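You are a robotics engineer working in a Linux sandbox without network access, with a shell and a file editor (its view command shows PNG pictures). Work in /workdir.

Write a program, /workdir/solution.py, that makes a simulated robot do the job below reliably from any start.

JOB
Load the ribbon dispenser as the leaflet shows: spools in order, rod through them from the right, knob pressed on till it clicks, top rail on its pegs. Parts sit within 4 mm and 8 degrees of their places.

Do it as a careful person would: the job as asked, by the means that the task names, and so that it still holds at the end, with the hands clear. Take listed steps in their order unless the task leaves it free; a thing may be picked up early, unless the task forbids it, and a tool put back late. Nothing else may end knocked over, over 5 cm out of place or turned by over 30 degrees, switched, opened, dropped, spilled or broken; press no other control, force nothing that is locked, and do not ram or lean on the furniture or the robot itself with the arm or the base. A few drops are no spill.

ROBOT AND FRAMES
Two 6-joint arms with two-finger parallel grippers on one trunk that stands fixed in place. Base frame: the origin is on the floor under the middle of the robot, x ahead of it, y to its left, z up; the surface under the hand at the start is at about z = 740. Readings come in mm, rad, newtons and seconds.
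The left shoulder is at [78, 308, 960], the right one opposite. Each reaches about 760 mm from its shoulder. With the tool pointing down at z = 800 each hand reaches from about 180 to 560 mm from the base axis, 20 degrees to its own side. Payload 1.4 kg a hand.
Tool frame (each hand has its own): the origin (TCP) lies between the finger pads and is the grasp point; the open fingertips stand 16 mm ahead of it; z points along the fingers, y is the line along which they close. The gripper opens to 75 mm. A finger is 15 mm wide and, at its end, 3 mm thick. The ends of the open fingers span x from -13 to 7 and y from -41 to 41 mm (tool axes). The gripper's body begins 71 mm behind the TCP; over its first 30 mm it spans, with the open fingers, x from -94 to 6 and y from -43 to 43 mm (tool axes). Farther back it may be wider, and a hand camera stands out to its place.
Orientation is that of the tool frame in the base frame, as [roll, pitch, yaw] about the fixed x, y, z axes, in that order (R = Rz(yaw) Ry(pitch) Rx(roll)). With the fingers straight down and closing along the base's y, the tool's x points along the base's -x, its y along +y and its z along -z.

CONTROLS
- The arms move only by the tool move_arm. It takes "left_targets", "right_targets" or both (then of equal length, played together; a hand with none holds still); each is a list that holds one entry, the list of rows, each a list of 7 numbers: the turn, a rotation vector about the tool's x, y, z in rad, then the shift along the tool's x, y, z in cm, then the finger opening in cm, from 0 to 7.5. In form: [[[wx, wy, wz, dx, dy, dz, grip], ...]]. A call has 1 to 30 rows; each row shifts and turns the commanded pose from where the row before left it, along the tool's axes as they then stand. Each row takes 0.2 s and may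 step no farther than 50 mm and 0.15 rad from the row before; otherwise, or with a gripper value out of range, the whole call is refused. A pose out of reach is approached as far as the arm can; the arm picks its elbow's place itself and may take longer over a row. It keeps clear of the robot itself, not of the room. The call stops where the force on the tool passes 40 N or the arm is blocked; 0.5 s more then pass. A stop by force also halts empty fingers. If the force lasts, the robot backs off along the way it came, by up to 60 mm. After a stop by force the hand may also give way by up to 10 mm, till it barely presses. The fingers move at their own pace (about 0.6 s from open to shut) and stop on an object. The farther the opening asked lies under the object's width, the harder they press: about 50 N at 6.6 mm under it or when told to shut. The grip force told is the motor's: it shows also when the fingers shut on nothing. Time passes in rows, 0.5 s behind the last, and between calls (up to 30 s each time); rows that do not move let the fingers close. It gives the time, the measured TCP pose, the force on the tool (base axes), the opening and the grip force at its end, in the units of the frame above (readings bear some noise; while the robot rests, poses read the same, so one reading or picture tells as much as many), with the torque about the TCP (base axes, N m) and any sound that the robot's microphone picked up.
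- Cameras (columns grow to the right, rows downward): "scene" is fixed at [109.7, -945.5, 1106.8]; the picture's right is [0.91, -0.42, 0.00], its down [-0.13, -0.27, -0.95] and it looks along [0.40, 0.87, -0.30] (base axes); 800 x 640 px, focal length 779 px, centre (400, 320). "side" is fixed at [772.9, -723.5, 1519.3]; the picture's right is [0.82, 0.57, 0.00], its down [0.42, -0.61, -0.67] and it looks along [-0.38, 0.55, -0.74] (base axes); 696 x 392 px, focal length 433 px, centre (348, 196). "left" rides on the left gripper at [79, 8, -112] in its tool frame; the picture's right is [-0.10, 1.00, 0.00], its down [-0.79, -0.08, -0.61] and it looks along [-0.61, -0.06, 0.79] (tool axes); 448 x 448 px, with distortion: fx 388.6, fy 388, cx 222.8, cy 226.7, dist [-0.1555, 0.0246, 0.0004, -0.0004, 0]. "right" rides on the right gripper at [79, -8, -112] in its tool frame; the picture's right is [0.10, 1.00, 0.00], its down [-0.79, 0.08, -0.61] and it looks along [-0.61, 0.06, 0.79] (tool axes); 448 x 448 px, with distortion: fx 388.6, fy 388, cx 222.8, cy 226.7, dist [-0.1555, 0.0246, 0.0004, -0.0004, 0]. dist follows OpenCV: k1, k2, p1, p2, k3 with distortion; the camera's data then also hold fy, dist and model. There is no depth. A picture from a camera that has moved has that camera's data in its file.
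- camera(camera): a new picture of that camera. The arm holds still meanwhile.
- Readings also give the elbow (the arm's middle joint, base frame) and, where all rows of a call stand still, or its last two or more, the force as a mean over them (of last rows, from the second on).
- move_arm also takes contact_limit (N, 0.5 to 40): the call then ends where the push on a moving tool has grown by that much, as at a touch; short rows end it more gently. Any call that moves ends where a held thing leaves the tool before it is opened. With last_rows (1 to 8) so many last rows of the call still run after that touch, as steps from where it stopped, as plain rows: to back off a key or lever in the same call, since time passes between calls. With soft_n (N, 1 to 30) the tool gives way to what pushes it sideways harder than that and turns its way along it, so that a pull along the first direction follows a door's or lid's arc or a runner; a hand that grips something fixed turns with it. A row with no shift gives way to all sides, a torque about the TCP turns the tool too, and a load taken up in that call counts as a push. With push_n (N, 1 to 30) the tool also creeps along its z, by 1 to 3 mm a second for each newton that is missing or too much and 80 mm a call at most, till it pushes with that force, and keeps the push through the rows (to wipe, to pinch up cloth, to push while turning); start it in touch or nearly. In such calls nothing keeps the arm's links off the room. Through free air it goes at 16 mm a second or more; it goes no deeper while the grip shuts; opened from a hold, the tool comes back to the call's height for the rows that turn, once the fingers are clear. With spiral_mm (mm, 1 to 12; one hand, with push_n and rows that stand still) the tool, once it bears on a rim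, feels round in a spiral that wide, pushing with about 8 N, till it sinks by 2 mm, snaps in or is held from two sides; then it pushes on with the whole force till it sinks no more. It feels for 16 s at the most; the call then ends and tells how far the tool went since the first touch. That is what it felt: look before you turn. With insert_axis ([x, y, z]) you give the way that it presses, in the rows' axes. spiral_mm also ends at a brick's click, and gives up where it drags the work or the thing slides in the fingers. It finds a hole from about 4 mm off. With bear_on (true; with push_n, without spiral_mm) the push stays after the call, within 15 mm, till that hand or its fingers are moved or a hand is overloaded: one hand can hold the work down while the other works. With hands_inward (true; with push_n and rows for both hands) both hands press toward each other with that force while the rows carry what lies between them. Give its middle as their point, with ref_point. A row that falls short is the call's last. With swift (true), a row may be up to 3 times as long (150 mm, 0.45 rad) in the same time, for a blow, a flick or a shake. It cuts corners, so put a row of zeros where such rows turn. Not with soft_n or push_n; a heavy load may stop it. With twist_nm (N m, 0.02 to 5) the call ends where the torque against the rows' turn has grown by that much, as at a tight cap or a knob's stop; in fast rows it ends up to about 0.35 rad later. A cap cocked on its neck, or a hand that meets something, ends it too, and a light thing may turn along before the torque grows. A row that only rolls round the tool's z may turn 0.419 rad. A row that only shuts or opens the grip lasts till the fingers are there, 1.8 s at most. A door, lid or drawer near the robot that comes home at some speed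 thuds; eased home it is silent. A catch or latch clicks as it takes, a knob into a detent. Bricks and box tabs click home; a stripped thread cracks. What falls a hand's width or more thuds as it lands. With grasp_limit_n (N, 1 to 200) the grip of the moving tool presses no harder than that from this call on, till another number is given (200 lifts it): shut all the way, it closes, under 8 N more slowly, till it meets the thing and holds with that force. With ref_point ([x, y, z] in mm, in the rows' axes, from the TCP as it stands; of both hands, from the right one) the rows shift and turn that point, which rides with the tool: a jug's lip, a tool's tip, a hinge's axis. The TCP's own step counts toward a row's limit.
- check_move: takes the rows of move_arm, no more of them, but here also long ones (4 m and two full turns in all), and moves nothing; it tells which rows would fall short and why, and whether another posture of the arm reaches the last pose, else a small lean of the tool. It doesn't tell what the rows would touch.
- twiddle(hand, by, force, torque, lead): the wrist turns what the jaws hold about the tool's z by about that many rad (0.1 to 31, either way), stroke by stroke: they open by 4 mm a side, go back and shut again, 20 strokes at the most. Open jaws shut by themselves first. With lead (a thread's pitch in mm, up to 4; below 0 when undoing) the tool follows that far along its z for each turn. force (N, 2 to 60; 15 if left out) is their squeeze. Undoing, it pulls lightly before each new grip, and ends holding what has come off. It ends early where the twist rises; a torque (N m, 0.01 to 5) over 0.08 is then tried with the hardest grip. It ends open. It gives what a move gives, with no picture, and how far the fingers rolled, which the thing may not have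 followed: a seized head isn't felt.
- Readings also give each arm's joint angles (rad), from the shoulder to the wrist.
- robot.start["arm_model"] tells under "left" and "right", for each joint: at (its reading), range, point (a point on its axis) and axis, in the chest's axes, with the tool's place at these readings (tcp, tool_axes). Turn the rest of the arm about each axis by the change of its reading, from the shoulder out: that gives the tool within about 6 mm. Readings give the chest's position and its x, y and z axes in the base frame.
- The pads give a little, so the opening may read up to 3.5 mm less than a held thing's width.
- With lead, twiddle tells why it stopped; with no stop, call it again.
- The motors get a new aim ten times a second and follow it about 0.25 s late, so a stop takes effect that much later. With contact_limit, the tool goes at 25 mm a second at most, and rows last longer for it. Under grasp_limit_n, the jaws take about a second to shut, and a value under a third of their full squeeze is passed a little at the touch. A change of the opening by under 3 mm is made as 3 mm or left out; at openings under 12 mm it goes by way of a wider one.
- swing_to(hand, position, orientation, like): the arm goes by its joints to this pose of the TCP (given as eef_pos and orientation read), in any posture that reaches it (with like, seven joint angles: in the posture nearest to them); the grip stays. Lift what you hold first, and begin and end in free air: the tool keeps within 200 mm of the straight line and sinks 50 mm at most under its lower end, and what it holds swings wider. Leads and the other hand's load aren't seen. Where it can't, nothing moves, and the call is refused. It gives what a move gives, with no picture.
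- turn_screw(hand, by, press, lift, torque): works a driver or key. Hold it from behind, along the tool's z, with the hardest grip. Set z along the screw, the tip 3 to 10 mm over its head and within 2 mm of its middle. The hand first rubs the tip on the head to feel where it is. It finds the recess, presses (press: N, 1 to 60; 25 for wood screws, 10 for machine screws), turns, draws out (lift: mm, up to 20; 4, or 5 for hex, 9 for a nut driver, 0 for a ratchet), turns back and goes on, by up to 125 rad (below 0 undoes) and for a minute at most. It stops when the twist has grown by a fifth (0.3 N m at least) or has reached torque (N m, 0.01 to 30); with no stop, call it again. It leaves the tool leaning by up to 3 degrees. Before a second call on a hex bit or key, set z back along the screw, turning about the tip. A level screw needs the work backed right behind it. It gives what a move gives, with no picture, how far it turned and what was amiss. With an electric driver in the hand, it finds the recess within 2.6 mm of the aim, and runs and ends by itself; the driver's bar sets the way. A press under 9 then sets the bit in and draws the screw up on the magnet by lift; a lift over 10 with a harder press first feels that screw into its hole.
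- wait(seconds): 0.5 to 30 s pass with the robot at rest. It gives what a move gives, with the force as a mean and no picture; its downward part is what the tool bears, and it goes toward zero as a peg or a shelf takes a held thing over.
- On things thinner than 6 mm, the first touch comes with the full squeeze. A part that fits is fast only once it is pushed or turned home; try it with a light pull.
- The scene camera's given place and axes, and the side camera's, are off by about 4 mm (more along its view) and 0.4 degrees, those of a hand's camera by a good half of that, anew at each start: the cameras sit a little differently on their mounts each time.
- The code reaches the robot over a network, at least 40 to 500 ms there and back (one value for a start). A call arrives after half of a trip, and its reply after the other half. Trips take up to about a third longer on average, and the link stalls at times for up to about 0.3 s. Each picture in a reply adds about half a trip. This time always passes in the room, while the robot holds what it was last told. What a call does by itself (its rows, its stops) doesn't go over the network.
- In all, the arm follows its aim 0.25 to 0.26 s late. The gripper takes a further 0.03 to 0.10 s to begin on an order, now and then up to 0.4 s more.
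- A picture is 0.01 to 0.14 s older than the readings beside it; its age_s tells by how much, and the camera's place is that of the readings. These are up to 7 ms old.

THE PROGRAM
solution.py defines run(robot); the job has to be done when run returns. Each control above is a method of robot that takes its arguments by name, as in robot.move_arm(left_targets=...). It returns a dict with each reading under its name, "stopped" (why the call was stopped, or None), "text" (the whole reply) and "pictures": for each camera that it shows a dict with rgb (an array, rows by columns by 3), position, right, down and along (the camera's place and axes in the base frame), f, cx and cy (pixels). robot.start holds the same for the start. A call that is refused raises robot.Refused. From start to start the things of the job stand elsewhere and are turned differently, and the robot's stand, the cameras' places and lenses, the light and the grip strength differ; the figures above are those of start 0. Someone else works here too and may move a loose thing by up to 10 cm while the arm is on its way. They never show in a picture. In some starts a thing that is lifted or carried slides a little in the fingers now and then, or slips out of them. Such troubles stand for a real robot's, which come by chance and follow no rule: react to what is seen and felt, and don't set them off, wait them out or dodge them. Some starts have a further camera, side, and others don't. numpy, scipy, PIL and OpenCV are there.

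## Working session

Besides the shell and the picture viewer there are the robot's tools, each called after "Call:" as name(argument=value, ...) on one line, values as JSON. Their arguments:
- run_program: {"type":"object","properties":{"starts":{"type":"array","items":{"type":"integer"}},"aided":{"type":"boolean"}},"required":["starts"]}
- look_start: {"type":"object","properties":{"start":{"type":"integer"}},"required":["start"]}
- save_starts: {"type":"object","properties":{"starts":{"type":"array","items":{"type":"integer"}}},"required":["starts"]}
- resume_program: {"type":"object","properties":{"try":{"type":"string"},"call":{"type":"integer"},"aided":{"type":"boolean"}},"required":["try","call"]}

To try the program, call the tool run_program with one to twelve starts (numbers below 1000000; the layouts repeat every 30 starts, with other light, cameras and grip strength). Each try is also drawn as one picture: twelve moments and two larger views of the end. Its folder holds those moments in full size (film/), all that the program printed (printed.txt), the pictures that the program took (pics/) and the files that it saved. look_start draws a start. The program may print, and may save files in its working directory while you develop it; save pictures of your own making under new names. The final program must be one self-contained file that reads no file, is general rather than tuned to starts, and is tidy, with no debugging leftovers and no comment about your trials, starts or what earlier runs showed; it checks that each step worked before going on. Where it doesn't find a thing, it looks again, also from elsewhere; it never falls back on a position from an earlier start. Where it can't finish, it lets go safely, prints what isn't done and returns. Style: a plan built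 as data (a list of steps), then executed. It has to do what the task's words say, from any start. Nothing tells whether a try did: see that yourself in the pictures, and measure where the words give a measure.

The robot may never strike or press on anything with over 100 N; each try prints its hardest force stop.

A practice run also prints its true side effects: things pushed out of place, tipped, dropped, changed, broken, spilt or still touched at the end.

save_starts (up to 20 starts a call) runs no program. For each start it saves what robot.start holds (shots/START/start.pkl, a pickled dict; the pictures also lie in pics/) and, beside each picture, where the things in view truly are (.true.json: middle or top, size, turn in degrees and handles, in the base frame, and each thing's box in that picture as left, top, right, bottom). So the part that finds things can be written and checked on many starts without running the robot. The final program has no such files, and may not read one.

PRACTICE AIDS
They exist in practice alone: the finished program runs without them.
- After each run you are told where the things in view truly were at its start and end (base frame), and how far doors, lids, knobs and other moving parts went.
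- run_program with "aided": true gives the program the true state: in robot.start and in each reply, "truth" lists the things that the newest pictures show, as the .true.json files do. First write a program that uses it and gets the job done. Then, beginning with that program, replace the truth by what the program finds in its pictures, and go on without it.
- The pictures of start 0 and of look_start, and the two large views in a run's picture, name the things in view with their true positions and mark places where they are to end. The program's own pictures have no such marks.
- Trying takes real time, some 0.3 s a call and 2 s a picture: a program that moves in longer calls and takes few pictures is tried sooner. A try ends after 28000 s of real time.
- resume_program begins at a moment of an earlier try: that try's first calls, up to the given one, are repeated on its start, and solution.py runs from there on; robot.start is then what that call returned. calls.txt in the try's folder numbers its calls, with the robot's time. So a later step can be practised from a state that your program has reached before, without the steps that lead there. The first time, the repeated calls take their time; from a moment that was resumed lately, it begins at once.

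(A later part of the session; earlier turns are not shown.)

```bash
cd /workdir; cat src/a_geometry.py src/b_vision.py
```

```text
"""Loads the ribbon dispenser: six spools, the rod, the knob and the top rail.

All planning is done in the frame of the project board (origin in the middle of its top, x away from the
robot, y to the left, z up; mm and rad).  The grid printed on the board tells the true pose of a hand in
every picture, and the parts are measured by fitting models of them to the same pictures.
"""
from contextlib import suppress
from dataclasses import dataclass, field
from functools import cached_property

import cv2
import numpy as np
from scipy.spatial import cKDTree
from scipy.spatial.transform import Rotation

X, Y, Z = np.eye(3)
DEG = np.pi / 180


class Trouble(Exception):
    """A step did not work out; the text tells what was seen or felt."""


# ---------------------------------------------------------------------------------------------- poses

def turn(rotvec):
    return cv2.Rodrigues(np.asarray(rotvec, float))[0]


def rotvec(R):
    return Rotation.from_matrix(R).as_rotvec()


def pose(p=(0, 0, 0), R=None):
    T = np.eye(4)
    T[:3, 3] = p
    if R is not None:
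        T[:3, :3] = R
    return T


def flat_pose(x, y, z, yaw=0.0, pitch=0.0):
    """A pose whose x axis is level; pitch raises its y axis."""
    return pose((x, y, z), turn(Z * yaw) @ turn(X * pitch))


def inverse(T):
    return pose(-T[:3, :3].T @ T[:3, 3], T[:3, :3].T)


def apply(T, points):
    return np.asarray(points, float) @ T[:3, :3].T + T[:3, 3]


def nudged(T, step):
    """T shifted by step[:3] and turned about its own origin by step[3:], both in the outer axes."""
    return pose(T[:3, 3] + step[:3], turn(step[3:]) @ T[:3, :3])


def shifted(T, shift):
    return pose(T[:3, 3] + shift, T[:3, :3])


def carried(lever):
    """The matrix that turns a small step of a body into that of its point at the end of the lever."""
    return np.block([[np.eye(3), np.cross(lever, np.eye(3))], [np.zeros((3, 3)), np.eye(3)]])


def gap(A, B):
    """The step that nudges A into B."""
    return np.r_[B[:3, 3] - A[:3, 3], rotvec(B[:3, :3] @ A[:3, :3].T)]


def distance(A, B, lever=0.0):
    """How far B is from A; a turn counts as the way that it moves the end of the lever."""
    return norm(gap(A, B) * (1, 1, 1, lever, lever, lever))


def yaw_of(T):
    return np.arctan2(-T[0, 1], T[1, 1])


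def wrapped(angle, period=2 * np.pi):
    return (angle + period / 2) % period - period / 2


def norm(v):
    return float(np.linalg.norm(v))


def unit(v):
    return v / np.maximum(np.linalg.norm(v, axis=-1, keepdims=True), 1e-12)


# --------------------------------------------------------------------------------------------- shapes

@dataclass
class Box:
    low: tuple
    high: tuple
    colour: str = None
    drawn: bool = True

    def edges(self, eye, spacing):
        low, high = np.array(self.low, float), np.array(self.high, float)
        for k in range(3):
            i, j = (k + 1) % 3, (k + 2) % 3
            along = spread(low[k] + 1.5, high[k] - 1.5, spacing)
            for a in (low[i], high[i]):
                for b in (low[j], high[j]):
                    points = np.zeros((len(along), 3))
                    points[:, k], points[:, i], points[:, j] = along, a, b
                    yield points, np.tile(np.eye(3)[k], (len(along), 1))

    def blocks(self, points, eye):
        way = eye - points
        way = np.where(np.abs(way) < 1e-9, 1e-9, way)
        a, b = (np.array(self.low) + 0.15 - points) / way, (np.array(self.high) - 0.15 - points) / way
        return np.minimum(np.maximum(a, b).min(1), 1) > np.maximum(np.minimum(a, b).max(1), 0)

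    def surface(self, spacing):
        for k in range(3):
            i, j = (k + 1) % 3, (k + 2) % 3
            a, b = np.meshgrid(*(spread(self.low[m], self.high[m], spacing) for m in (i, j)))
            for level, side in ((self.low[k], -1), (self.high[k], 1)):
                points = np.zeros((a.size, 3))
                points[:, i], points[:, j], points[:, k] = a.ravel(), b.ravel(), level
                yield points, np.tile(side * np.eye(3)[k], (a.size, 1))


@dataclass
class Round:
    """A cylinder, or with end_radius a cone, along one of the axes; without length, a circle on a face."""
    centre: tuple
    axis: int
    length: float
    radius: float
    colour: str = None
    end_radius: float = None
    rims: tuple = (-1, 1)
    drawn: bool = True

    def ring(self, angles):
        out = np.zeros((len(angles), 3))
        out[:, (self.axis + 1) % 3], out[:, (self.axis + 2) % 3] = np.cos(angles), np.sin(angles)
        return out

    def radius_at(self, along):
        if self.end_radius is None:
            return self.radius + 0 * along
        return self.radius + (self.end_radius - self.radius) * (along / self.length + 0.5)

    def edges(self, eye, spacing):
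        axis, centre = np.eye(3)[self.axis], np.array(self.centre, float)
        for side in self.rims if self.length else (0,):
            along = side * self.length / 2
            radius = self.radius_at(along)
            out = self.ring(spread(0, 2 * np.pi, min(spacing / radius, 0.4)))
            yield centre + along * axis + radius * out, np.cross(axis, out)
        a, b = np.roll(eye - centre, -self.axis)[1:]
        if self.length > 4 and np.hypot(a, b) > self.radius + 1:
            along = spread(1 - self.length / 2, self.length / 2 - 1, spacing)[:, None]
            half = np.arccos(self.radius / np.hypot(a, b))
            for out in self.ring(np.arctan2(b, a) + np.array([half, -half])):
                yield centre + along * axis + self.radius_at(along) * out, np.tile(axis, (len(along), 1))

    def blocks(self, points, eye):
        if not self.length:
            return np.zeros(len(points), bool)
        start, way = (np.roll(v, -self.axis, 1) for v in (points - self.centre, eye - points))
        half = self.length / 2 - 0.15
        ends = (np.array([-half, half]) - start[:, :1]) / np.where(np.abs(way[:, :1]) < 1e-9, 1e-9, way[:, :1])
        first, last = np.maximum(ends.min(1), 0), np.minimum(ends.max(1), 1)
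        nearest = -(start[:, 1:] * way[:, 1:]).sum(1) / np.maximum((way[:, 1:] ** 2).sum(1), 1e-9)
        at = start + np.clip(nearest, first, last)[:, None] * way
        return (first < last) & (np.hypot(at[:, 1], at[:, 2]) < self.radius_at(at[:, 0]) - 0.15)

    def surface(self, spacing):
        axis, out = np.eye(3)[self.axis], self.ring(spread(0, 2 * np.pi, min(spacing / self.radius, 0.9)))
        for along in spread(-self.length / 2, self.length / 2, spacing):
            normals = out if self.length else np.tile(axis * np.sign(self.centre[self.axis]), (len(out), 1))
            yield self.centre + along * axis + self.radius_at(along) * out, normals


def spread(low, high, spacing):
    """The middles of equal stretches, about spacing long, between low and high."""
    count = max(1, round((high - low) / spacing))
    return low + (np.arange(count) + 0.5) * (high - low) / count


def points_on(things):
    """Points on the things, given as (shapes, pose) pairs."""
    return np.vstack([apply(T, points) for shapes, T in things for shape in shapes for points, _ in shape.surface(8)])


def hidden(points, eye, things):
    """Which points the things, as (shapes, pose) pairs, hide from the eye."""
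    out = np.zeros(len(points), bool)
    for shapes, T in things:
        local, local_eye = apply(inverse(T), points), apply(inverse(T), eye)
        for shape in shapes:
            out |= shape.blocks(local, local_eye)
    return out


# ------------------------------------------------------------------------------ the parts and the hand

BOARD_HALF = np.array([160.0, 380.0])
BOARD_TOP = 746.0
GRID = 25.4

AXIS_HEIGHT = 40.6
PLATE_INSIDE, PLATE_OUTSIDE, PLATE_TOP = 79.5, 91.5, 74.0
PEG_PLACE = 85.5
SLOT_PITCH = 27.0
SPOOL_RADIUS = 25.0
ROD_TIP, ROD_MIDDLE, KNOB_ON_ROD = 110.0, -2.5, 108.0
RAIL_HEIGHT = 78.5

ASKEW = [8, 8, 3, 0.08, 0.08, 0.15]
ALL_CHANNELS = np.eye(3, dtype=np.float32)
REDNESS = np.float32([[1.0], [-0.5], [-0.5]])


@dataclass(eq=False)
class Model:
    """A part, with its long axis along y.

    rests lists the heights of its middle and the pitches (degrees) with which it may lie, first in its holder
    and then on the bare board; perches those on top of the dispenser.  Its edges are sought in the given mix
    of colour channels.
    """
    name: str
    shapes: list
    colour: str
    spacing: float
    rests: tuple = ((0, 0),)
    perches: tuple = ()
    holder: tuple = ()
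    channels: np.ndarray = field(default_factory=lambda: ALL_CHANNELS)
    turn_step: float = 12 * DEG
    turn_span: float = np.pi
    lift: float = 2.0
    rolls: bool = False
    two_way: bool = False

    def stances(self, height, pitch):
        span = 0.1 if pitch == 90 else 2 * np.pi if pitch else self.turn_span
        return [flat_pose(0, 0, height, yaw, pitch * DEG) for yaw in np.arange(0, span - 0.01, self.turn_step)]

    @cached_property
    def surface(self):
        """Points on the coloured shapes, their normals and their colours."""
        patches = [(points, normals, [shape.colour] * len(points)) for shape in self.shapes if shape.colour
                   for points, normals in shape.surface(2 * self.spacing)]
        return [np.concatenate(part) for part in zip(*patches)]


def blocks(x, y, half_x, half_y, top):
    """A holder: two blocks on the board, one at x, y and one opposite."""
    return [Box((k * x - half_x, k * y - half_y, 0), (k * x + half_x, k * y + half_y, top)) for k in (-1, 1)]


def spool_model(colour):
    shapes = [Round((0, 0, 0), 1, 19.2, 23.5, colour, rims=())]
    for side in (-1, 1):
        shapes += [Round((0, side * 10.35, 0), 1, 1.4, SPOOL_RADIUS, "wood"),
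                   Round((0, side * 11.06, 0), 1, 0, 22.5, "wood", drawn=False),
                   Round((0, side * 11.06, 0), 1, 0, 7.8)]
    return Model(f"{colour} spool", shapes, colour, 3.5, ((27, 0), (25, 0), (11, 90)),
                 ((AXIS_HEIGHT, 0), (54, 0), (52, 35), (41, 90)), blocks(17.5, 0, 1.5, 12, 9),
                 turn_step=30 * DEG, rolls=True, two_way=True)


def dispenser_model():
    shapes = [Box((-40, -95, 0), (40, 95, 13.6), "cream")]
    shapes += [Box((-29.8, k * SLOT_PITCH - 1.35, 13.6), (29.8, k * SLOT_PITCH + 1.35, 29.6), "wood")
               for k in range(-2, 3)]
    for side in (-1, 1):
        near, far = sorted((side * PLATE_INSIDE, side * PLATE_OUTSIDE))
        shapes += [Box((-31.9, near, 13.6), (31.9, far, 73.8), "cream"),
                   Round((0, side * PEG_PLACE, 79), 2, 10, 3, rims=()),
                   Round((0, near, AXIS_HEIGHT), 1, 0, 9.5), Round((0, far, AXIS_HEIGHT), 1, 0, 9.5),
                   Round((side * 18, 0, 18), 1, 2 * PLATE_INSIDE, 4, "wood", rims=())]
    return Model("dispenser", shapes, "cream", 5.0, lift=0.3)


DISPENSER = dispenser_model()
ROD = Model("rod", [Round((0, -99, 0), 1, 18, 10.7, "black"), Round((0, 3, 0), 1, 186, 4, "wood", rims=()),
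                    Round((0, 104, 0), 1, 8, 2.8, "wood", rims=()), Round((0, 109.6, 0), 1, 0, 1.7),
                    Round((0, -110, 0), 1, 0, 8.5)], "wood", 3.0, ((20, 0), (7.5, -2)), ((39, 1), (30, 7)),
            blocks(0, 70, 10.5, 3, 23), turn_step=6 * DEG, turn_span=2 * np.pi, rolls=True)
KNOB = Model("knob", [Round((0, 0, 0), 1, 17.5, 11, "red"), Round((0, -10, 0), 1, 0, 7.5, "red", drawn=False),
                      Round((0, 10, 0), 1, 0, 7.5, "red", drawn=False)], "red", 2.0, ((16.5, 0), (11, 0), (10, 90)),
             ((AXIS_HEIGHT, 0),), blocks(9, 0, 1.5, 7, 9), REDNESS, 30 * DEG, rolls=True)
RAIL = Model("rail", [Box((-14, -98, -4.5), (14, 98, 4.5), "red"), Round((0, -PEG_PLACE, 4.5), 2, 0, 3.5),
                      Round((0, PEG_PLACE, 4.5), 2, 0, 3.5)], "red", 3.0, ((11.4, 0), (4.5, 0)),
             ((RAIL_HEIGHT, 0), (89, 0), (70, 0)), blocks(0, 60, 11, 3, 7), REDNESS, two_way=True)

# A finger's outline as its hand's camera sees it, from the wedge round the tip to the back of the finger:
# tool x, distance outward from the gripping face, tool z.
FINGER = np.array([(-60, 2.6, -41), (-41.0, 1.75, -24.1), (-26.8, 0.8, -8.7), (-19.4, 0.3, -1.2),
                   (-12.7, 0.2, 7.0), (-5.2, 0.25, 15.5), (5.5, 0.2, 15.9), (6.3, 2.8, 14.9), (6.3, 5.3, 2.2),
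                   (6.3, 8.5, -14.0), (6.3, 10.3, -19.0), (6.3, 15.1, -30.6), (6.3, 21.8, -45.8),
                   (6.3, 27, -57), (6.3, 27, -75), (-40, 3, -70)])


def finger(side, opening):
    return FINGER * (1, side, 1) + side * opening / 2 * Y


def hand_points(opening):
    """Points on the outside of a hand, in its tool frame: the fingers, the gripper's body and the camera."""
    shares = spread(0, 1, 0.25)[:, None, None]
    fingers = [(outline[:-1] + shares * np.diff(outline, axis=0)).reshape(-1, 3)
               for outline in (finger(-1, opening), finger(1, opening))]
    body = np.mgrid[-94:7:20, -43:44:21.5, -71:-70].reshape(3, -1).T
    camera = [(x, y, z) for x, z in ((62, -125), (96, -99), (110, -117)) for y in range(-30, 31, 15)]
    return np.vstack([*fingers, body, camera])


@dataclass
class FingerEnds:
    opening: float
    drawn: bool = True
    colour: str = None

    def edges(self, eye, spacing):
        for side in (-1, 1):
            corners = finger(side, self.opening)[1:13]
            for a, b in zip(corners, corners[1:]):
                share = spread(0, 1, spacing / norm(b - a))[:, None]
                yield a + share * (b - a), np.tile(unit(b - a), (len(share), 1))

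    def blocks(self, points, eye):
        return np.zeros(len(points), bool)


# ------------------------------------------------------------------------------------------- pictures

# log(R/G) and log(B/G) against the board's grey, their spreads, and the range of log brightness.
COLOURS = {
    "cream": (0.09, -0.13, 0.06, 0.07, -0.9, 9), "wood": (0.22, -0.32, 0.08, 0.11, -1.2, 9),
    "red": (1.2, 0.06, 0.4, 0.2, -9, 9), "pink": (0.43, 0.08, 0.13, 0.1, -0.45, 9),
    "green": (-0.32, -0.46, 0.18, 0.18, -9, 9), "blue": (-0.23, 0.42, 0.15, 0.18, -9, 9),
    "yellow": (0.24, -1.15, 0.15, 0.35, -9, 9), "white": (0.06, -0.07, 0.07, 0.08, 0.1, 9),
    "black": (0.09, -0.05, 0.09, 0.1, -9, -0.3),
}


class View:
    """A picture with its camera.  T is the camera's pose, first as told and then in the board's frame."""

    def __init__(self, picture):
        self.rgb = np.asarray(picture["rgb"], np.float32)
        self.size = np.array(self.rgb.shape[1::-1])
        self.focal = np.array([picture["f"], picture.get("fy", picture["f"])], float)
        self.centre = np.array([picture["cx"], picture["cy"]]) - 0.5
        self.dist = np.array(picture.get("dist", np.zeros(5)), float)
        axes = np.array([picture["right"], picture["down"], picture["along"]]).T
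        self.T = pose(picture["position"], turn(rotvec(axes)))
        self.clear = np.ones(self.rgb.shape[:2], bool)
        self.grey = np.log([140.0, 140.0, 140.0])
        self.maps = {}

    @property
    def eye(self):
        return self.T[:3, 3]

    def pixels(self, local):
< truncated lines 371-457 >
... - before - after, 1e-6)
    across = np.c_[np.cos(angles[best]), np.sin(angles[best])]
    return np.c_[u, v] + offset[v, u, None] * across, np.c_[-np.sin(angle), np.cos(angle)]


def level_with_grid(T, planes):
    """Turns the camera till the planes through its marks hold the grid's two directions."""
    for scale in (0.15, 0.1, 0.07, 0.05, 0.04, 0.03, 0.03):
        normals = planes @ T[:3, :3].T
        family = np.abs(normals[:, :2]).argmin(1)
        error = normals[np.arange(len(normals)), family]
        J, weight = np.cross(normals, np.eye(3)[family]), 1 / (1 + (error / scale) ** 2) ** 2
        step = -np.linalg.solve(J.T @ (J * weight[:, None]) + 0.3 * np.eye(3), J.T @ (weight * error))
        T = nudged(T, np.r_[0, 0, 0, step])
    return T


def phase_with_grid(T, rays, family):
    """Sets the camera's height and shift so that the marks fall on grid lines."""
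    heights, trials = T[2, 3] + np.arange(-25, 25, 1.5), []
    for lean in np.mgrid[0:1, 0:1, 0:1, -1:2, -1:2, 0:1].reshape(6, -1).T * 0.01:
        leaned = nudged(T, lean)
        way = rays @ leaned[:3, :3].T
        slope = way[np.arange(len(way)), family] / -way[:, 2]
        waves = np.array([np.exp(2j * np.pi / GRID * heights[:, None] * slope[family == k]).sum(1) for k in (0, 1)])
        best = np.abs(waves).sum(0).argmax()
        shift = wrapped(-np.angle(waves[:, best]) / (2 * np.pi) * GRID - T[:2, 3], GRID)
        trials.append((np.abs(waves[:, best]).sum(), shifted(leaned, np.r_[shift, heights[best] - T[2, 3]])))
    return max(trials, key=lambda trial: trial[0])[1]


def snap_to_grid(view, T, rays, family, prior, information):
    """Least squares of the marks against the grid; gives the pose, its information and the marks that agree."""
    index = np.arange(len(rays))
    for scale in (4, 3, 2, 1.5, 1, 0.7, 0.7, 0.7):
        way = rays @ T[:3, :3].T
        reach = -T[2, 3] / way[:, 2]
        normal = np.eye(3)[family]
        normal[:, 2] = -way[index, family] / way[:, 2]
        pixel = view.focal[0] / reach / np.linalg.norm(normal, axis=1)
        error = wrapped(T[family, 3] + way[index, family] * reach, GRID) * pixel
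        J = np.c_[normal, np.cross(way * reach[:, None], normal)] * pixel[:, None]
        weight = 0.5 / (1 + (error / scale) ** 2) ** 2
        H = J.T @ (J * weight[:, None]) + information
        T = nudged(T, np.linalg.solve(H, information @ gap(T, prior) - J.T @ (weight * error)))
    return T, H, np.abs(error) < 1


def outline_points(inset):
    """Points round the board, inset from its edge, and the axis that each one's edge lies across."""
    points, across = [], []
    for axis in (0, 1):
        for side in (-1, 1):
            along = spread(25 - BOARD_HALF[1 - axis], BOARD_HALF[1 - axis] - 25, 8)[:, None]
            points.append(side * (BOARD_HALF[axis] - inset) * np.eye(3)[axis] + along * np.eye(3)[1 - axis])
            across += [axis] * len(along)
    return np.vstack(points), np.array(across)


def outline_votes(view, shifts):
    """For each shift of the board, which points of its outline show dark board inside and light table outside."""
    level = cv2.GaussianBlur(view.rgb.mean(2), (0, 0), 1)
    (inner, inner_ok), (outer, outer_ok) = (view.project(outline_points(inset)[0] + shifts[:, None])
                                            for inset in (5, -9))
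    inner, outer = view.pick(level, inner), view.pick(level, outer)
    return inner_ok & outer_ok & (outer > 1.3 * inner) & (inner > 45)


def pose_from_grid(view, covariance):
    """Corrects view.T by the grid.  Gives the covariance left, or None where too little of the grid shows."""
    prior, information = view.T, np.linalg.inv(covariance)
    uv, direction = grid_marks(view)
    if len(uv) < 120:
        return None
    rays = view.rays(uv)
    planes = unit(np.cross(rays, view.rays(uv + direction)))
    fits = []
    for afresh in (False, True):
        T = level_with_grid(prior, planes) if afresh else prior
        normals, way = np.abs(planes @ T[:3, :3].T), rays @ T[:3, :3].T
        spots = T[:2, 3] - way[:, :2] * T[2, 3] / np.minimum(way[:, 2:], -0.1)
        usable = (normals[:, :2].min(1) < 0.15) & (way[:, 2] < -0.25) & (np.abs(spots) < BOARD_HALF + 20).all(1)
        family = normals[usable, :2].argmax(1)
        if usable.sum() < 100:
            continue
        if afresh:
            T = phase_with_grid(T, rays[usable], family)
        T, H, agree = snap_to_grid(view, T, rays[usable], family, T, 0.05 * information)
        if agree.mean() > 0.55 and min(agree[family == k].sum() for k in (0, 1)) > 25:
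            fits.append((agree.sum(), T, H, rays[usable], family))
        if agree.mean() > 0.85 and fits:
            break
    if not fits:
        return None
    _, view.T, H, rays, family = max(fits, key=lambda fit: fit[0])
    cells = GRID * np.mgrid[-2:3, -2:3, 0:1].reshape(3, -1).T
    misses = gap(prior, view.T) + np.c_[cells, 0 * cells]
    doubt = np.einsum("ij,jk,ik->i", misses, np.linalg.inv(covariance + np.linalg.inv(H)), misses)
    cell = cells[(doubt - np.minimum(outline_votes(view, -cells).sum(1), 200) / 2).argmin()]
    T, H, agree = snap_to_grid(view, shifted(view.T, cell), rays, family, prior, information)
    view.T = T if agree.mean() > 0.5 else prior
    return np.linalg.inv(H) if agree.mean() > 0.5 else None


def find_board(view):
    """The board's pose in the base frame from a fixed camera's picture, or None."""
    told, trials = view.T, []
    shifts = np.mgrid[250:620:6, -350:250:6, 0:1].reshape(3, -1).T
    across = outline_points(0)[1]
    for yaw in np.arange(-12, 13, 1.5) * DEG:
        frame = flat_pose(0, 0, BOARD_TOP, yaw)
        view.T = inverse(frame) @ told
        votes = outline_votes(view, shifts)
        score = np.sqrt(votes[:, across == 0].sum(1)) + np.sqrt(votes[:, across == 1].sum(1))
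        trials.append((score.max(), frame @ pose(shifts[score >= score.max() - 0.05].mean(0))))
    view.T = told
    score, board = max(trials, key=lambda trial: trial[0])
    return board if score > 9 else None


# ---------------------------------------------------------------------------------- finding and measuring

def thinned(points, count):
    return points[np.linspace(0, len(points) - 1, min(count, len(points))).astype(int)]


def colour_samples(model, eye):
    """Points that should show each of the model's colours to this eye, and points beside the model."""
    points, normals, colours = model.surface
    facing, alone = (unit(eye - points) * normals).sum(1), [(model.shapes, np.eye(4))]
    front = thinned(np.nonzero(facing > 0.3)[0], 260)
    beside = thinned((points + 6 * normals)[np.abs(facing) < 0.5], 160)
    shown = ~hidden(np.vstack([points[front], beside + 300 * unit(beside - eye)]), eye, alone)
    front, beside = front[shown[:len(front)]], beside[shown[len(front):]]
    groups = {None: beside, **{colour: points[front[colours[front] == colour]] for colour in set(colours[front])}}
    return {colour: thinned(part, 45) for colour, part in groups.items() if len(part)}


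def colour_scores(model, views, R, centres, others=(), in_sight=0.6):
    """How well the model, turned by R and put at each of the centres, matches the colours in the views.

    It counts against a place where less than the share in_sight of a colour can be seen.
    """
    sums, counts = {}, {}
    probes = thinned(centres, 20)[:, None] + thinned(model.surface[0], 30) @ R.T
    for view in views:
        if not view.project(probes)[1].any():
            continue
        for colour, points in colour_samples(model, (view.eye - centres.mean(0)) @ R).items():
            spots = (centres[:, None] + points @ R.T).astype(np.float32)
            uv, ok = view.project(spots)
            ok &= ~hidden(spots[0], view.eye, others)
            sums[colour] = sums.get(colour, 0) + (view.pick(view.likeness(colour or model.colour), uv) * ok).mean(1)
            counts[colour] = counts.get(colour, 0) + ok.mean(1)
    shares = {colour: (sums[colour] + 0.01) / np.maximum(counts[colour] + 0.02, in_sight) for colour in sums}
    beside = shares.pop(None, 0)
    if not shares:
        return np.zeros(len(centres))
    return np.prod(list(shares.values()), axis=0) ** (1 / len(shares)) * (1 - 0.8 * beside)


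def search(model, views, stances, middle, half, step):
    """The places within half of middle where the model, in one of the stances, best matches the colours."""
    spots = np.array([(middle[0] + x, middle[1] + y, 0) for x in spread(-half[0], half[0], step)
                      for y in spread(-half[1], half[1], step)])
    hits, seen = np.zeros(len(spots)), np.zeros(len(spots))
    for view in views:
        uv, ok = view.project(spots + stances[0][2, 3] * Z)
        hits += ok * view.pick(cv2.dilate(view.likeness(model.colour), np.ones((21, 21))), uv)
        seen += ok
    spots = spots[hits >= 0.4 * np.maximum(seen, 0.1 * (len(spots) > 200))]
    tiles = np.floor((spots[:, :2] - middle[:2] + 60) / 120) @ (1, 100)
    trials = []
    for tile in np.unique(tiles):
        for stance in stances:
            centres = spots[tiles == tile] + stance[2, 3] * Z
            scores = colour_scores(model, views, stance[:3, :3], centres)
            trials += [(scores[k], pose(centres[k], stance[:3, :3])) for k in np.argsort(-scores)[:12]]
    peaks = []
    for _, T in sorted(trials, key=lambda trial: -trial[0]):
        if len(peaks) < 6 and all(norm(gap(T, peak) * (1, 1, 1, 40, 40, 40)) > 2.2 * step for peak in peaks):
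            peaks.append(T)
    return peaks


def edge_offsets(view, image, uv, normals, reach):
    """How far along each normal the picture's nearest clear edge lies, and whether there is one."""
    steps = np.arange(-reach - 1, reach + 1.01, 0.5)
    profile = 0
    for aside in (-1, 0, 1):
        at = ((uv + aside * normals[:, ::-1] * (1, -1))[:, None] + steps[:, None] * normals[:, None]).astype("f4")
        profile = profile + np.atleast_3d(cv2.remap(image, at[..., 0], at[..., 1], cv2.INTER_LINEAR)) / 3
    slope = np.linalg.norm(profile[:, 2:] - profile[:, :-2], axis=2)
    before, top, after = slope[:, :-2], slope[:, 1:-1], slope[:, 2:]
    merit = ((top >= after) & (top > before) & (top > 8)) * np.minimum(top, 40)
    merit = merit * np.exp(-1.5 * (steps[2:-2] / reach) ** 2)
    best = (np.arange(len(uv)), merit.argmax(1))
    fraction = (after - before)[best] / 4 / np.maximum((2 * top - before - after)[best], 1e-3)
    return steps[2:-2][best[1]] + fraction, merit[best] > 0


@dataclass
class Fit:
    T: np.ndarray
    support: float
    points: int
    merit: float = 0.0

    @property
    def sure(self):
        return (self.merit >= 0.25 and self.points >= 20) or (self.support >= 0.75 and self.points >= 50)


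def fit_edges(model, views, guess, freedom, axes=np.eye(3), others=(), reach=8):
    """Moves the model from the guess till its edges lie on those in the views.

    freedom tells how far the guess may be off along and about the given axes; others may hide the model.
    """
    basis = np.kron(np.eye(2), axes)
    information = basis @ np.diag(1 / np.square(freedom)) @ basis.T
    images = [view.rgb @ model.channels for view in views]
    T, error, count = guess, np.zeros(0), 0
    for span in [r for r in (16, 12, 8, 6, 4, 3, 2, 2) if r <= reach]:
        rows, offsets, count = [], [], 0
        for view, image in zip(views, images):
            eye = apply(inverse(T), view.eye)
            points, tangents = (np.vstack(part) for part in zip(
                *(edge for shape in model.shapes if shape.drawn for edge in shape.edges(eye, model.spacing))))
            points, tangents = apply(T, points), tangents @ T[:3, :3].T
            uv, ok = view.project(points)
            ok &= ~hidden(points, view.eye, [(model.shapes, T), *others])
            if ok.any():
                points, uv = points[ok], uv[ok]
                normals = unit(view.project(points + 0.1 * tangents[ok])[0] - uv)[:, ::-1] * (1, -1)
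                pull = np.stack([((view.project(points + 0.1 * e)[0] - uv) * normals).sum(1) for e in np.eye(3)], 1)
                offset, found = edge_offsets(view, image, uv, normals, span)
                rows.append(10 * np.c_[pull, np.cross(points - T[:3, 3], pull)][found])
                offsets.append(offset[found])
                count += ok.sum()
        if not rows:
            return Fit(guess, 0.0, 0)
        J, offset, step = np.vstack(rows), np.concatenate(offsets), np.zeros(6)
        for scale in np.array([1.0, 0.6, 0.4, 0.3, 0.3]) * span:
            weight = 0.5 / (1 + ((offset - J @ step) / scale) ** 2) ** 2
            step = np.linalg.solve(J.T @ (J * weight[:, None]) + information,
                                   J.T @ (weight * offset) + information @ gap(T, guess))
        T, error = nudged(T, step), offset - J @ step
    return Fit(T, float((np.abs(error) < 1).sum() / max(count, 1)), int(count))


def measure(model, views, guess, freedom=None, others=(), in_sight=0.0, **options):
    """Fits the model near the guess, by default as standing level, and rates the fit by the colours too."""
    fit = fit_edges(model, views, guess, freedom or [8, 8, model.lift, 0.005, 0.005, 0.15], others=others, **options)
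    fit.merit = fit.support * colour_scores(model, views, fit.T[:3, :3], fit.T[None, :3, 3], others, in_sight)[0]
    return fit


def find(model, views, rests, middle, half, others=()):
    """The best fit of the model in one of the rests within half of middle; a clear fit ends the search."""
    fits, step = [Fit(np.eye(4), 0.0, 0)], 2 * model.spacing
    for rest in rests:
        stances = model.stances(*rest)
        peaks = search(model, views, stances, middle, half, step)
        guesses = [shifted(stance, peak[:3, 3] * (1, 1, 0))
                   for peak in peaks[:1] for stance in stances if len(stances) <= 6]
        for peak in peaks:
            finer = [nudged(peak, np.r_[0, 0, 0, Z * k * model.turn_step / 4]) for k in range(-2, 3)]
            guesses += search(model, views, finer, peak[:3, 3], (step, step), step / 3)[:1]
        freedom = None if rest == model.rests[0] else ASKEW
        fits += [measure(model, views, guess, freedom, others, 0.6) for guess in guesses]
        if max(fit.merit for fit in fits) > 0.55:
            break
    return max(fits, key=lambda fit: fit.merit)


def camera_mount(view, told, opening):
    """Where a hand's camera truly sits in its tool frame, from the outline of the fingers; or None."""
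    placed, clear = view.T, view.clear
    view.T, view.clear = told, np.ones_like(clear)
    model = Model("fingers", [FingerEnds(opening)], "black", 1.0)
    fits = [fit_edges(model, [view], pose(shift), [4, 4, 4, 0.003, 0.003, 0.003], reach=12)
            for shift in np.vstack([np.zeros(3), 4 * np.eye(3), -4 * np.eye(3)])]
    view.T, view.clear = placed, clear
    best = max(fits, key=lambda fit: fit.support)
    return inverse(best.T) @ told if best.support > 0.6 else None
```

```bash
cd /workdir; sed -n 165,258p src/b_vision.py
```

```text
        return self.T[:3, 3]

    def pixels(self, local):
        x, y = (local[..., k] / np.maximum(local[..., 2], 1) for k in (0, 1))
        k1, k2, p1, p2, k3 = self.dist
        r = np.minimum(x * x + y * y, 1.5)
        radial = 1 + r * (k1 + r * (k2 + r * k3))
        return np.stack([x * radial + 2 * p1 * x * y + p2 * (r + 2 * x * x),
                         y * radial + p1 * (r + 2 * y * y) + 2 * p2 * x * y], -1) * self.focal + self.centre

    def project(self, points):
        """The pixels of points, and which of them lie in the picture and clear of the camera's own hand."""
        local = (points - self.eye) @ self.T[:3, :3]
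        uv = self.pixels(local)
        inside = (local[..., 2] > 30) & (uv > 4).all(-1) & (uv < self.size - 5).all(-1)
        return uv, inside & self.pick(self.clear, uv)

    def pick(self, image, uv):
        at = np.clip(uv + 0.5, 0, self.size - 1).astype(int)
        return image[at[..., 1], at[..., 0]]

    def rays(self, uv):
        K = np.array([[self.focal[0], 0, self.centre[0]], [0, self.focal[1], self.centre[1]], [0, 0, 1]])
        flat = cv2.undistortPointsIter(np.asarray(uv, float).reshape(-1, 1, 2), K, self.dist, None, None,
                                       (cv2.TERM_CRITERIA_COUNT, 12, 0))[:, 0]
        return np.c_[flat, np.ones(len(flat))]

    def mask_hand(self, mount, opening):
        """Marks the pixels that the camera's own hand covers."""
        covered = np.zeros(self.clear.shape, np.uint8)
        body = np.array([(x, y, z) for x, z in ((-8, -52), (20, -100)) for y in np.linspace(-70, 70, 8)])
        body[8:] = body[:7:-1]
        for outline in (finger(-1, opening), finger(1, opening), body):
            cv2.fillPoly(covered, [np.round(self.pixels(apply(inverse(mount), outline))).astype(np.int32)], 1)
        self.clear = cv2.dilate(covered, np.ones((9, 9))) == 0

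    def balance(self):
        """Takes the board's colour as the reference for all others."""
        spots = np.mgrid[-150:151:8, -370:371:8, 0:1].reshape(3, -1).T
        uv, ok = self.project(spots)
        if ok.sum() > 30:
            logs = np.log(self.pick(cv2.blur(self.rgb, (3, 3)), uv[ok]) + 10)
            tint = logs - logs.mean(1, keepdims=True)
            bluest = tint[:, 2] - tint[:, 0] >= np.percentile(tint[:, 2] - tint[:, 0], 50)
            self.grey = np.median(tint[bluest], 0) + np.percentile(logs[bluest].mean(1), 60)
            self.maps = {}

    def likeness(self, colour):
        """How much each pixel looks like the named colour, from 0 to 1."""
        if colour not in self.maps:
            logs = np.log(cv2.GaussianBlur(self.rgb, (0, 0), 0.8) + 10) - self.grey
            a, b, spread_a, spread_b, darkest, brightest = COLOURS[colour]
            level = logs.mean(2)
            far = (((logs[..., 0] - logs[..., 1] - a) / spread_a) ** 2
                   + ((logs[..., 2] - logs[..., 1] - b) / spread_b) ** 2
                   + ((level - np.clip(level, darkest, brightest)) / 0.12) ** 2)
            self.maps[colour] = (1 / (1 + (far / 2.5) ** 3)).astype(np.float32)
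        return self.maps[colour]


# ------------------------------------------------------------------- a camera's pose from the board's grid

def grid_marks(view):
    """Points on thin, faintly bright lines, and the lines' directions there."""
    level = np.log(view.rgb.mean(2) + 20)
    angles = np.arange(12) * np.pi / 12
    rows, columns = np.mgrid[-10:11, -10:11]
    ridge, offset = [], []
    for c, s in zip(np.cos(angles), np.sin(angles)):
        kernel = np.exp(-(columns * c + rows * s) ** 2 / 1.6 - (rows * c - columns * s) ** 2 / 32)
        smooth = cv2.filter2D(level, -1, kernel / kernel.sum(), borderType=cv2.BORDER_REPLICATE)
        a, b, near_a, near_b = (cv2.warpAffine(smooth, np.float32([[1, 0, -d * c], [0, 1, -d * s]]),
                                               level.shape[::-1], borderMode=cv2.BORDER_REPLICATE)
                                for d in (3, -3, 1, -1))
        ridge.append(smooth - (a + b) / 2 - np.abs(a - b) / 2)
        offset.append((near_a - near_b) / 2 / np.maximum(2 * smooth - near_a - near_b, 1e-6))
    ridge = np.array(ridge)
    best = ridge.argmax(0)
    offset = np.take_along_axis(np.array(offset), best[None], 0)[0]
    soft = cv2.GaussianBlur(view.rgb, (0, 0), 1.5)
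    plain = cv2.morphologyEx(np.log(soft.mean(2) + 20), cv2.MORPH_GRADIENT, np.ones((7, 7))) < 0.22
    grain = cv2.blur(np.abs(cv2.GaussianBlur(level, (0, 0), 0.8) - cv2.GaussianBlur(level, (0, 0), 2)), (21, 21))
    ok = ((ridge.max(0) > np.clip(1.6 * grain, 0.012, 0.024)) & (np.abs(offset) < 0.6) & plain & view.clear
          & (np.ptp(soft, axis=2) < 0.25 * (soft.max(2) + 10)))
    ok[:5] = ok[-5:] = ok[:, :5] = ok[:, -5:] = False
    _, labels, stats, _ = cv2.connectedComponentsWithStats(ok.astype(np.uint8))
    v, u = np.nonzero(ok & (stats[:, 2:4].max(1) >= 9)[labels])
    best = best[v, u]
    before, top, after = (ridge[(best + k) % 12, v, u] for k in (-1, 0, 1))
    angle = angles[best] + np.pi / 24 * (after - before) / np.maximum(2 * top - before - after, 1e-6)
    across = np.c_[np.cos(angles[best]), np.sin(angles[best])]
    return np.c_[u, v] + offset[v, u, None] * across, np.c_[-np.sin(angle), np.cos(angle)]
```

```bash
cd /workdir; cat src/c_arm.py
```

```text
# --------------------------------------------------------------------------------------------- the arms

OPEN = 75.0
SAFE_HEIGHT = 130.0
HAND_CORNERS = [(x, y, z) for x, z in ((0, 16), (-94, -71), (92, -112)) for y in (-30, 30)]
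FRICTION = np.array([0.3, 0.8, 0.6, 0.46, 0.48, 0.45]) * DEG
STIFFNESS = np.array([80, 80, 80, 10.5, 10.5, 10.5]) * 1000.0
AS_MM = np.array([1, 1, 1, 200, 200, 200])


class Chain:
    """An arm's joints as the robot describes them, in the base frame."""

    def __init__(self, model, chest):
        self.used = np.linalg.norm(model["axis"], axis=1) > 0.5
        self.rest, self.range, points, axes = (np.array(model[key], float)[self.used]
                                               for key in ("at", "range", "point", "axis"))
        self.points, self.axes = points + chest, unit(axes)
        self.tool = pose(np.add(model["tcp"], chest), turn(rotvec(np.transpose(model["tool_axes"]))))

    def forward(self, q):
        """The tool's pose, and how it moves with each joint."""
        T, points, axes = np.eye(4), [], []
        for point, axis, angle in zip(self.points, self.axes, q - self.rest):
            points.append(apply(T, point))
            axes.append(T[:3, :3] @ axis)
            R = turn(axis * angle)
            T = T @ pose(point - R @ point, R)
        T = T @ self.tool
        return T, np.c_[np.cross(axes, T[:3, 3] - points), axes].T


def solve_joints(forward, target, q, limits):
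    """The joint angles near q at which forward gives the target, or None."""
    for _ in range(40):
        T, J = forward(q)
        error, J = gap(T, target) * AS_MM, J * AS_MM[:, None]
        if norm(error) < 0.02:
            return q
        step = np.linalg.solve(J.T @ J + 25 * np.eye(6), J.T @ error)
        q = np.clip(q + step * min(1, 0.5 / np.abs(step).max()), *limits.T)
    return None


class Calibration:
    """Where a hand truly is for given joint angles: a Kalman filter that learns from the hand's pictures.

    Its state has six rows: the stand's offset, the joints' zeros, their sag, their slack, the tool's
    offset, and what is left over, which fades as the hand moves on.
    """
    LEFT_OVER = np.array([0.5, 0.5, 0.5, 0.002, 0.002, 0.002])

    def __init__(self, chain, board):
        self.chain, self.board = chain, board
        self.state = np.array([(0, 0, 4, 0, -DEG, 0), np.zeros(6), np.array([0, 0.6, -0.3, 1.1, 0.9, 0.1]) * DEG,
                               np.array([-0.1, 0, 0, 0, -0.1, -0.1]) * DEG, np.zeros(6), np.zeros(6)])
        doubt = np.r_[10, 10, 4, 0.007, 0.007, 0.02, [0.012] * 3, [0.04] * 3, [0.007] * 6, [0.0012] * 6,
                      1.5, 1.5, 1.5, 0.008, 0.008, 0.008, self.LEFT_OVER]
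        self.covariance = np.diag(doubt ** 2)

    @property
    def slack(self):
        return self.state[3]

    def load(self, q):
        return -self.chain.forward(q)[1][2] / 400

    def forward(self, q):
        stand, zero, sag, _, tool, left_over = self.state
        T, J = self.chain.forward(q + zero + sag * self.load(q))
        frame = nudged(np.eye(4), stand) @ inverse(self.board)
        return nudged(frame @ T @ nudged(np.eye(4), tool), left_over), np.kron(np.eye(2), frame[:3, :3]) @ J

    def sensitivity(self, q, way, eye):
        """How the pose of the hand's camera depends on the state."""
        T, J = self.forward(q)
        return carried(eye - T[:3, 3]) @ np.c_[carried(T[:3, 3]), J, J * self.load(q), J * way,
                                               np.kron(np.eye(2), T[:3, :3]), np.eye(6)]

    def fade(self, travel):
        kept = np.exp(-travel / 60)
        scale = np.r_[np.ones(30), [kept] * 6]
        self.state[5] *= kept
        self.covariance *= np.outer(scale, scale)
        self.covariance[30:, 30:] += np.diag(self.LEFT_OVER ** 2 * (1 - kept ** 2))

    def learn(self, view, q, way):
        """Corrects the view's pose and the state by the grid in the picture; tells whether it could."""
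        H, expected = self.sensitivity(q, way, view.eye), view.T
        before = H @ self.covariance @ H.T + np.diag(np.square(0.3 * self.LEFT_OVER))
        after = pose_from_grid(view, before)
        if after is not None:
            gain = self.covariance @ H.T @ np.linalg.inv(before)
            self.state += (gain @ gap(expected, view.T)).reshape(6, 6)
            self.covariance -= gain @ (before - after) @ gain.T
        return after is not None


class Arm:
    """One arm, steered by where its hand truly is."""

    def __init__(self, robot, name, board):
        self.robot, self.name, self.side = robot, name, 1 if name == "left" else -1
        self.chain = Chain(robot.start["arm_model"][name], robot.start["chest position"])
        self.calibration = Calibration(self.chain, board)
        self.motors, self.way, self.bias = self.chain.rest, np.zeros(6), np.zeros(6)
        self.sounds = []
        self.read(robot.start)
        self.aim, self.goal, self.grip = self.told, self.joints, OPEN
        view = View(robot.start["pictures"][name])
        self.mount, self.mount_known = inverse(self.told) @ view.T, False
        self.check_mount(view)
        self.held, self.in_hand, self.way_out = None, np.eye(4), None

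    def check_mount(self, view):
        if not self.mount_known and (mount := camera_mount(view, self.mount, self.opening)) is not None:
            self.mount, self.mount_known = mount, True

    def read(self, reply):
        """Takes in a reply; the motors' angles are refined by the told pose, which is read more finely."""
        value = {key.removeprefix(self.name + "_"): item for key, item in reply.items()}
        self.opening, self.force = value["grip_width"], np.array(value["force"])
        self.sounds += [line for line in reply["text"].splitlines() if line.startswith("heard")]
        self.told = pose(value["eef_pos"], Rotation.from_euler("xyz", value["orientation"]).as_matrix())
        rough = np.array(value["joint angles"])[self.chain.used]
        T, J = self.chain.forward(rough)
        J = J * AS_MM[:, None]
        motors = rough + np.linalg.solve(J.T @ J + 100 * np.eye(6), J.T @ (gap(T, self.told) * AS_MM))
        self.calibration.fade(norm(J @ (motors - self.motors)) + 0.5)
        self.way = np.clip(self.way + (motors - self.motors) / (0.1 * DEG), -1, 1)
        self.motors = motors

    @property
    def joints(self):
        return self.motors + self.calibration.slack * self.way

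    @property
    def T(self):
        return self.calibration.forward(self.joints)[0]

    def look(self):
        """A new picture from the hand's camera, placed in the board's frame."""
        self.read(self.robot.wait(seconds=0.5))
        view = View(self.robot.camera(camera=self.name)["pictures"][self.name])
        self.check_mount(view)
        view.T = self.T @ self.mount
        view.mask_hand(self.mount, self.opening)
        view.on_grid = self.calibration.learn(view, self.joints, self.way)
        view.balance()
        return view

    def solve(self, target, near=None, margin=0.08):
        return solve_joints(self.calibration.forward, target, self.chain.rest if near is None else near,
                            self.chain.range + (margin, -margin))

    def reaches(self, *targets):
        """Whether the hand gets to all the targets and stays clear of the robot's stand there."""
        corners = np.vstack([apply(self.calibration.board @ T, HAND_CORNERS) for T in targets])
        clear = ((corners[:, 0] > 160) | (corners[:, 2] > 880)).all()
        return clear and all(self.solve(T) is not None for T in targets)

    def above(self, T, height):
        """T raised to the height, and drawn toward the shoulder as far as the reach asks."""
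        T = shifted(T, max(height - T[2, 3], 0) * Z)
        inward = unit((apply(inverse(self.calibration.board), self.chain.points[0]) - T[:3, 3]) * (1, 1, 0))
        choices = (shifted(T, drawn * inward) for drawn in (0, 15, 30, -20, 50, -40, 80))
        return next((choice for choice in choices if self.solve(choice, margin=0.04) is not None), T)

    def line(self, target, step, q=None):
        """Joint angles along the straight way to the target, at most step mm apart; from q or the last goal."""
        q = self.goal if q is None else q
        start, path = self.calibration.forward(q)[0], []
        whole = gap(start, target)
        for share in eased(max(norm(whole[:3]), norm(whole[3:]) * 300), step):
            q = self.solve(nudged(start, share * whole), q, margin=0.02)
            if q is None:
                raise Trouble(f"the {self.name} hand can't reach far enough")
            path.append(q)
        return path

    def swing(self, target, q):
        """Joint angles along the joints' own way from q to the target."""
        last = self.solve(target, margin=0.02)
        if last is None:
            raise Trouble(f"the {self.name} hand can't reach far enough")
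        return [q + share * (last - q) for share in eased(400 * norm(last - q), 45)]

    def led(self, path):
        """Aims for the motors that lead each joint along the path by its friction, and then relax."""
        aims, lead = [], np.zeros(6)
        for q in path + path[-1:]:
            lead = np.clip(lead + (q - self.goal) / (0.05 * DEG), -1, 1)
            aims.append(q + self.bias + (FRICTION - self.calibration.slack) * lead)
            self.goal = q
        return aims + [self.goal + self.bias]

    def shaken(self, path, strength):
        """Aims along the path with a tremor that keeps the joints from sticking and then dies away."""
        swings = np.r_[[strength] * (len(path) - 1), np.geomspace(strength, 1, 16), 0]
        swings *= (-1) ** np.arange(len(swings))[::-1]
        self.goal = path[-1]
        return [q + self.bias + swing * FRICTION * (1, 1, -1, 1, 1, 1)
                for q, swing in zip(path + path[-1:] * 16, swings)]

    def strained(self, point, last_force, force):
        """Aims that lie so far beyond the joints that the hand, staying where it is, pushes at the point."""
        T, J = self.calibration.forward(self.goal)
        give = J.T @ np.r_[np.eye(3), np.cross(np.eye(3), point - T[:3, 3])] / STIFFNESS[:, None]
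        forces = np.linspace(last_force, force, 12)
        return [self.goal + self.bias + give @ push + (-1) ** k * FRICTION * (k < 16)
                for k, push in enumerate([*forces, *[force] * 6])]

    def rows(self, aims):
        """Rows for move_arm, rounded as the robot rounds them so that its aim stays known."""
        rows = []
        for q in aims:
            start = self.aim
            whole = gap(start, self.chain.forward(q)[0])
            count = int(max(norm(whole[:3]) / 48, norm(whole[3:]) / 0.145)) + 1
            for k in range(count):
                step = inverse(self.aim) @ nudged(start, whole * (k + 1) / count)
                spin, shift = (rotvec(step[:3, :3]) / DEG).round(2) * DEG, step[:3, 3].round(1)
                self.aim = self.aim @ pose(shift, turn(spin))
                rows.append([*spin.tolist(), *(shift / 10).tolist(), self.grip / 10])
        return rows

    def route(self, target, height=SAFE_HEIGHT):
        """Aims that take the hand to the target, over the top of all that stands on the board."""
        path = self.line(self.above(self.calibration.forward(self.goal)[0], height), 30)
        over = self.above(target, height)
        try:
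            path += self.line(over, 45, path[-1])
        except Trouble:
            path += self.swing(over, path[-1])
        return self.led(path + self.line(target, 30, path[-1]))

    def go(self, target, height=SAFE_HEIGHT):
        play({self: self.route(target, height)})
        self.check_arrival()

    def move(self, *targets, step=25.0):
        """Goes straight from one target to the next."""
        path = [self.goal]
        for target in targets:
            path += self.line(target, step, path[-1])
        play({self: self.led(path[1:])})

    def check_arrival(self):
        miss = distance(self.T, self.calibration.forward(self.goal)[0])
        if miss > 15:
            raise Trouble(f"the {self.name} hand stopped {miss:.0f} mm short of its aim")

    def ease(self, target, step=1.5, strength=2.3):
        """Goes slowly and straight to the target, trembling, so that what it holds can find its way."""
        play({self: self.shaken(self.line(target, step), strength)})
        self.way = np.zeros(6)

    def settle(self, target, within=1.5):
        """Comes to rest at a near target in free air, as close as the joints allow."""
        for _ in range(5):
            self.ease(target, 6.0, 2.8)
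            self.bias += 0.4 * np.clip(self.goal - self.joints, -0.5 * DEG, 0.5 * DEG)
            if norm(gap(self.T, target) * (1, 1, 0.6, 80, 80, 80)) < within:
                break

    def aim_anew(self):
        """After a move that fell short, makes the place where the hand is the one that it is aimed at."""
        angles = Rotation.from_matrix(self.told[:3, :3]).as_euler("xyz")
        self.aim, self.goal = self.told, self.joints
        with suppress(self.robot.Refused):
            self.read(self.robot.swing_to(hand=self.name, position=self.aim[:3, 3].tolist(),
                                          orientation=angles.tolist()))

    def set_grip(self, opening, **options):
        self.grip = opening
        call({self: [[0] * 6 + [opening / 10]] * 2}, **options)


def eased(length, step):
    """Shares of a way, at most step mm apart, that start and end gently."""
    count = int(np.ceil(1.5 * length / step + 0.01))
    times = np.arange(1, count + 1) / count
    return times * times * (3 - 2 * times)


def call(rows, **options):
    """One call of move_arm with the rows of one arm or of both."""
    robot = next(iter(rows)).robot
    try:
        reply = robot.move_arm(**{f"{arm.name}_targets": [part] for arm, part in rows.items()}, **options)
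    except robot.Refused as refusal:
        faults = [f"the move was refused: {refusal}"]
    else:
        for arm in rows:
            arm.read(reply)
        faults = [line for line in reply["text"].splitlines() if "out of reach" in line or "leant on" in line]
        faults += [reply["stopped"]] if reply["stopped"] else []
    if faults:
        for arm in rows:
            arm.aim_anew()
        raise Trouble(faults[-1])


def play(aims):
    """Sends one arm or both together through their motors' aims."""
    rows = {arm: arm.rows(part) for arm, part in aims.items()}
    count = max(map(len, rows.values()), default=0)
    rows = {arm: part + [[0] * 6 + [arm.grip / 10]] * (count - len(part)) for arm, part in rows.items()}
    for first in range(0, count, 30):
        call({arm: part[first:first + 30] for arm, part in rows.items()})


def hand_pose(place, yaw, tilt=0.0, lean=0.0):
    """Fingers down, with the camera looking along yaw; tilt swings them that way, lean to the left of it."""
    return pose(place, turn(Z * yaw) @ turn(X * lean) @ turn(Y * (np.pi - tilt)))


def tip_pose(place, yaw, tilt=0.0):
    """The hand's pose that has the middle of its fingertips at the place."""
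    return hand_pose(place, yaw, tilt) @ pose((-0.4, 0, -16))


def view_pose(spot, reach, yaw, tilt=0.0, lean=0.0):
    """The hand's pose from which its camera sees the spot that far away, clear of the fingers."""
    return hand_pose(spot, yaw, tilt, lean) @ pose((0.39 * reach - 79, 0, 112 - 0.92 * reach))


def sight(arm, spot, reach, yaws):
    """A pose that the arm gets to from which its camera sees the spot, looking along one of the yaws (degrees)."""
    for tilt, lean in ((10, 0), (20, 0), (0, 0), (15, 15), (15, -15), (-10, 0), (30, 0), (30, 30), (30, -30)):
        for yaw in yaws:
            T = view_pose(spot, reach, yaw * DEG, tilt * DEG, lean * DEG)
            if arm.reaches(T):
                return T
    raise Trouble(f"the {arm.name} hand can't get its camera where it should look")
```

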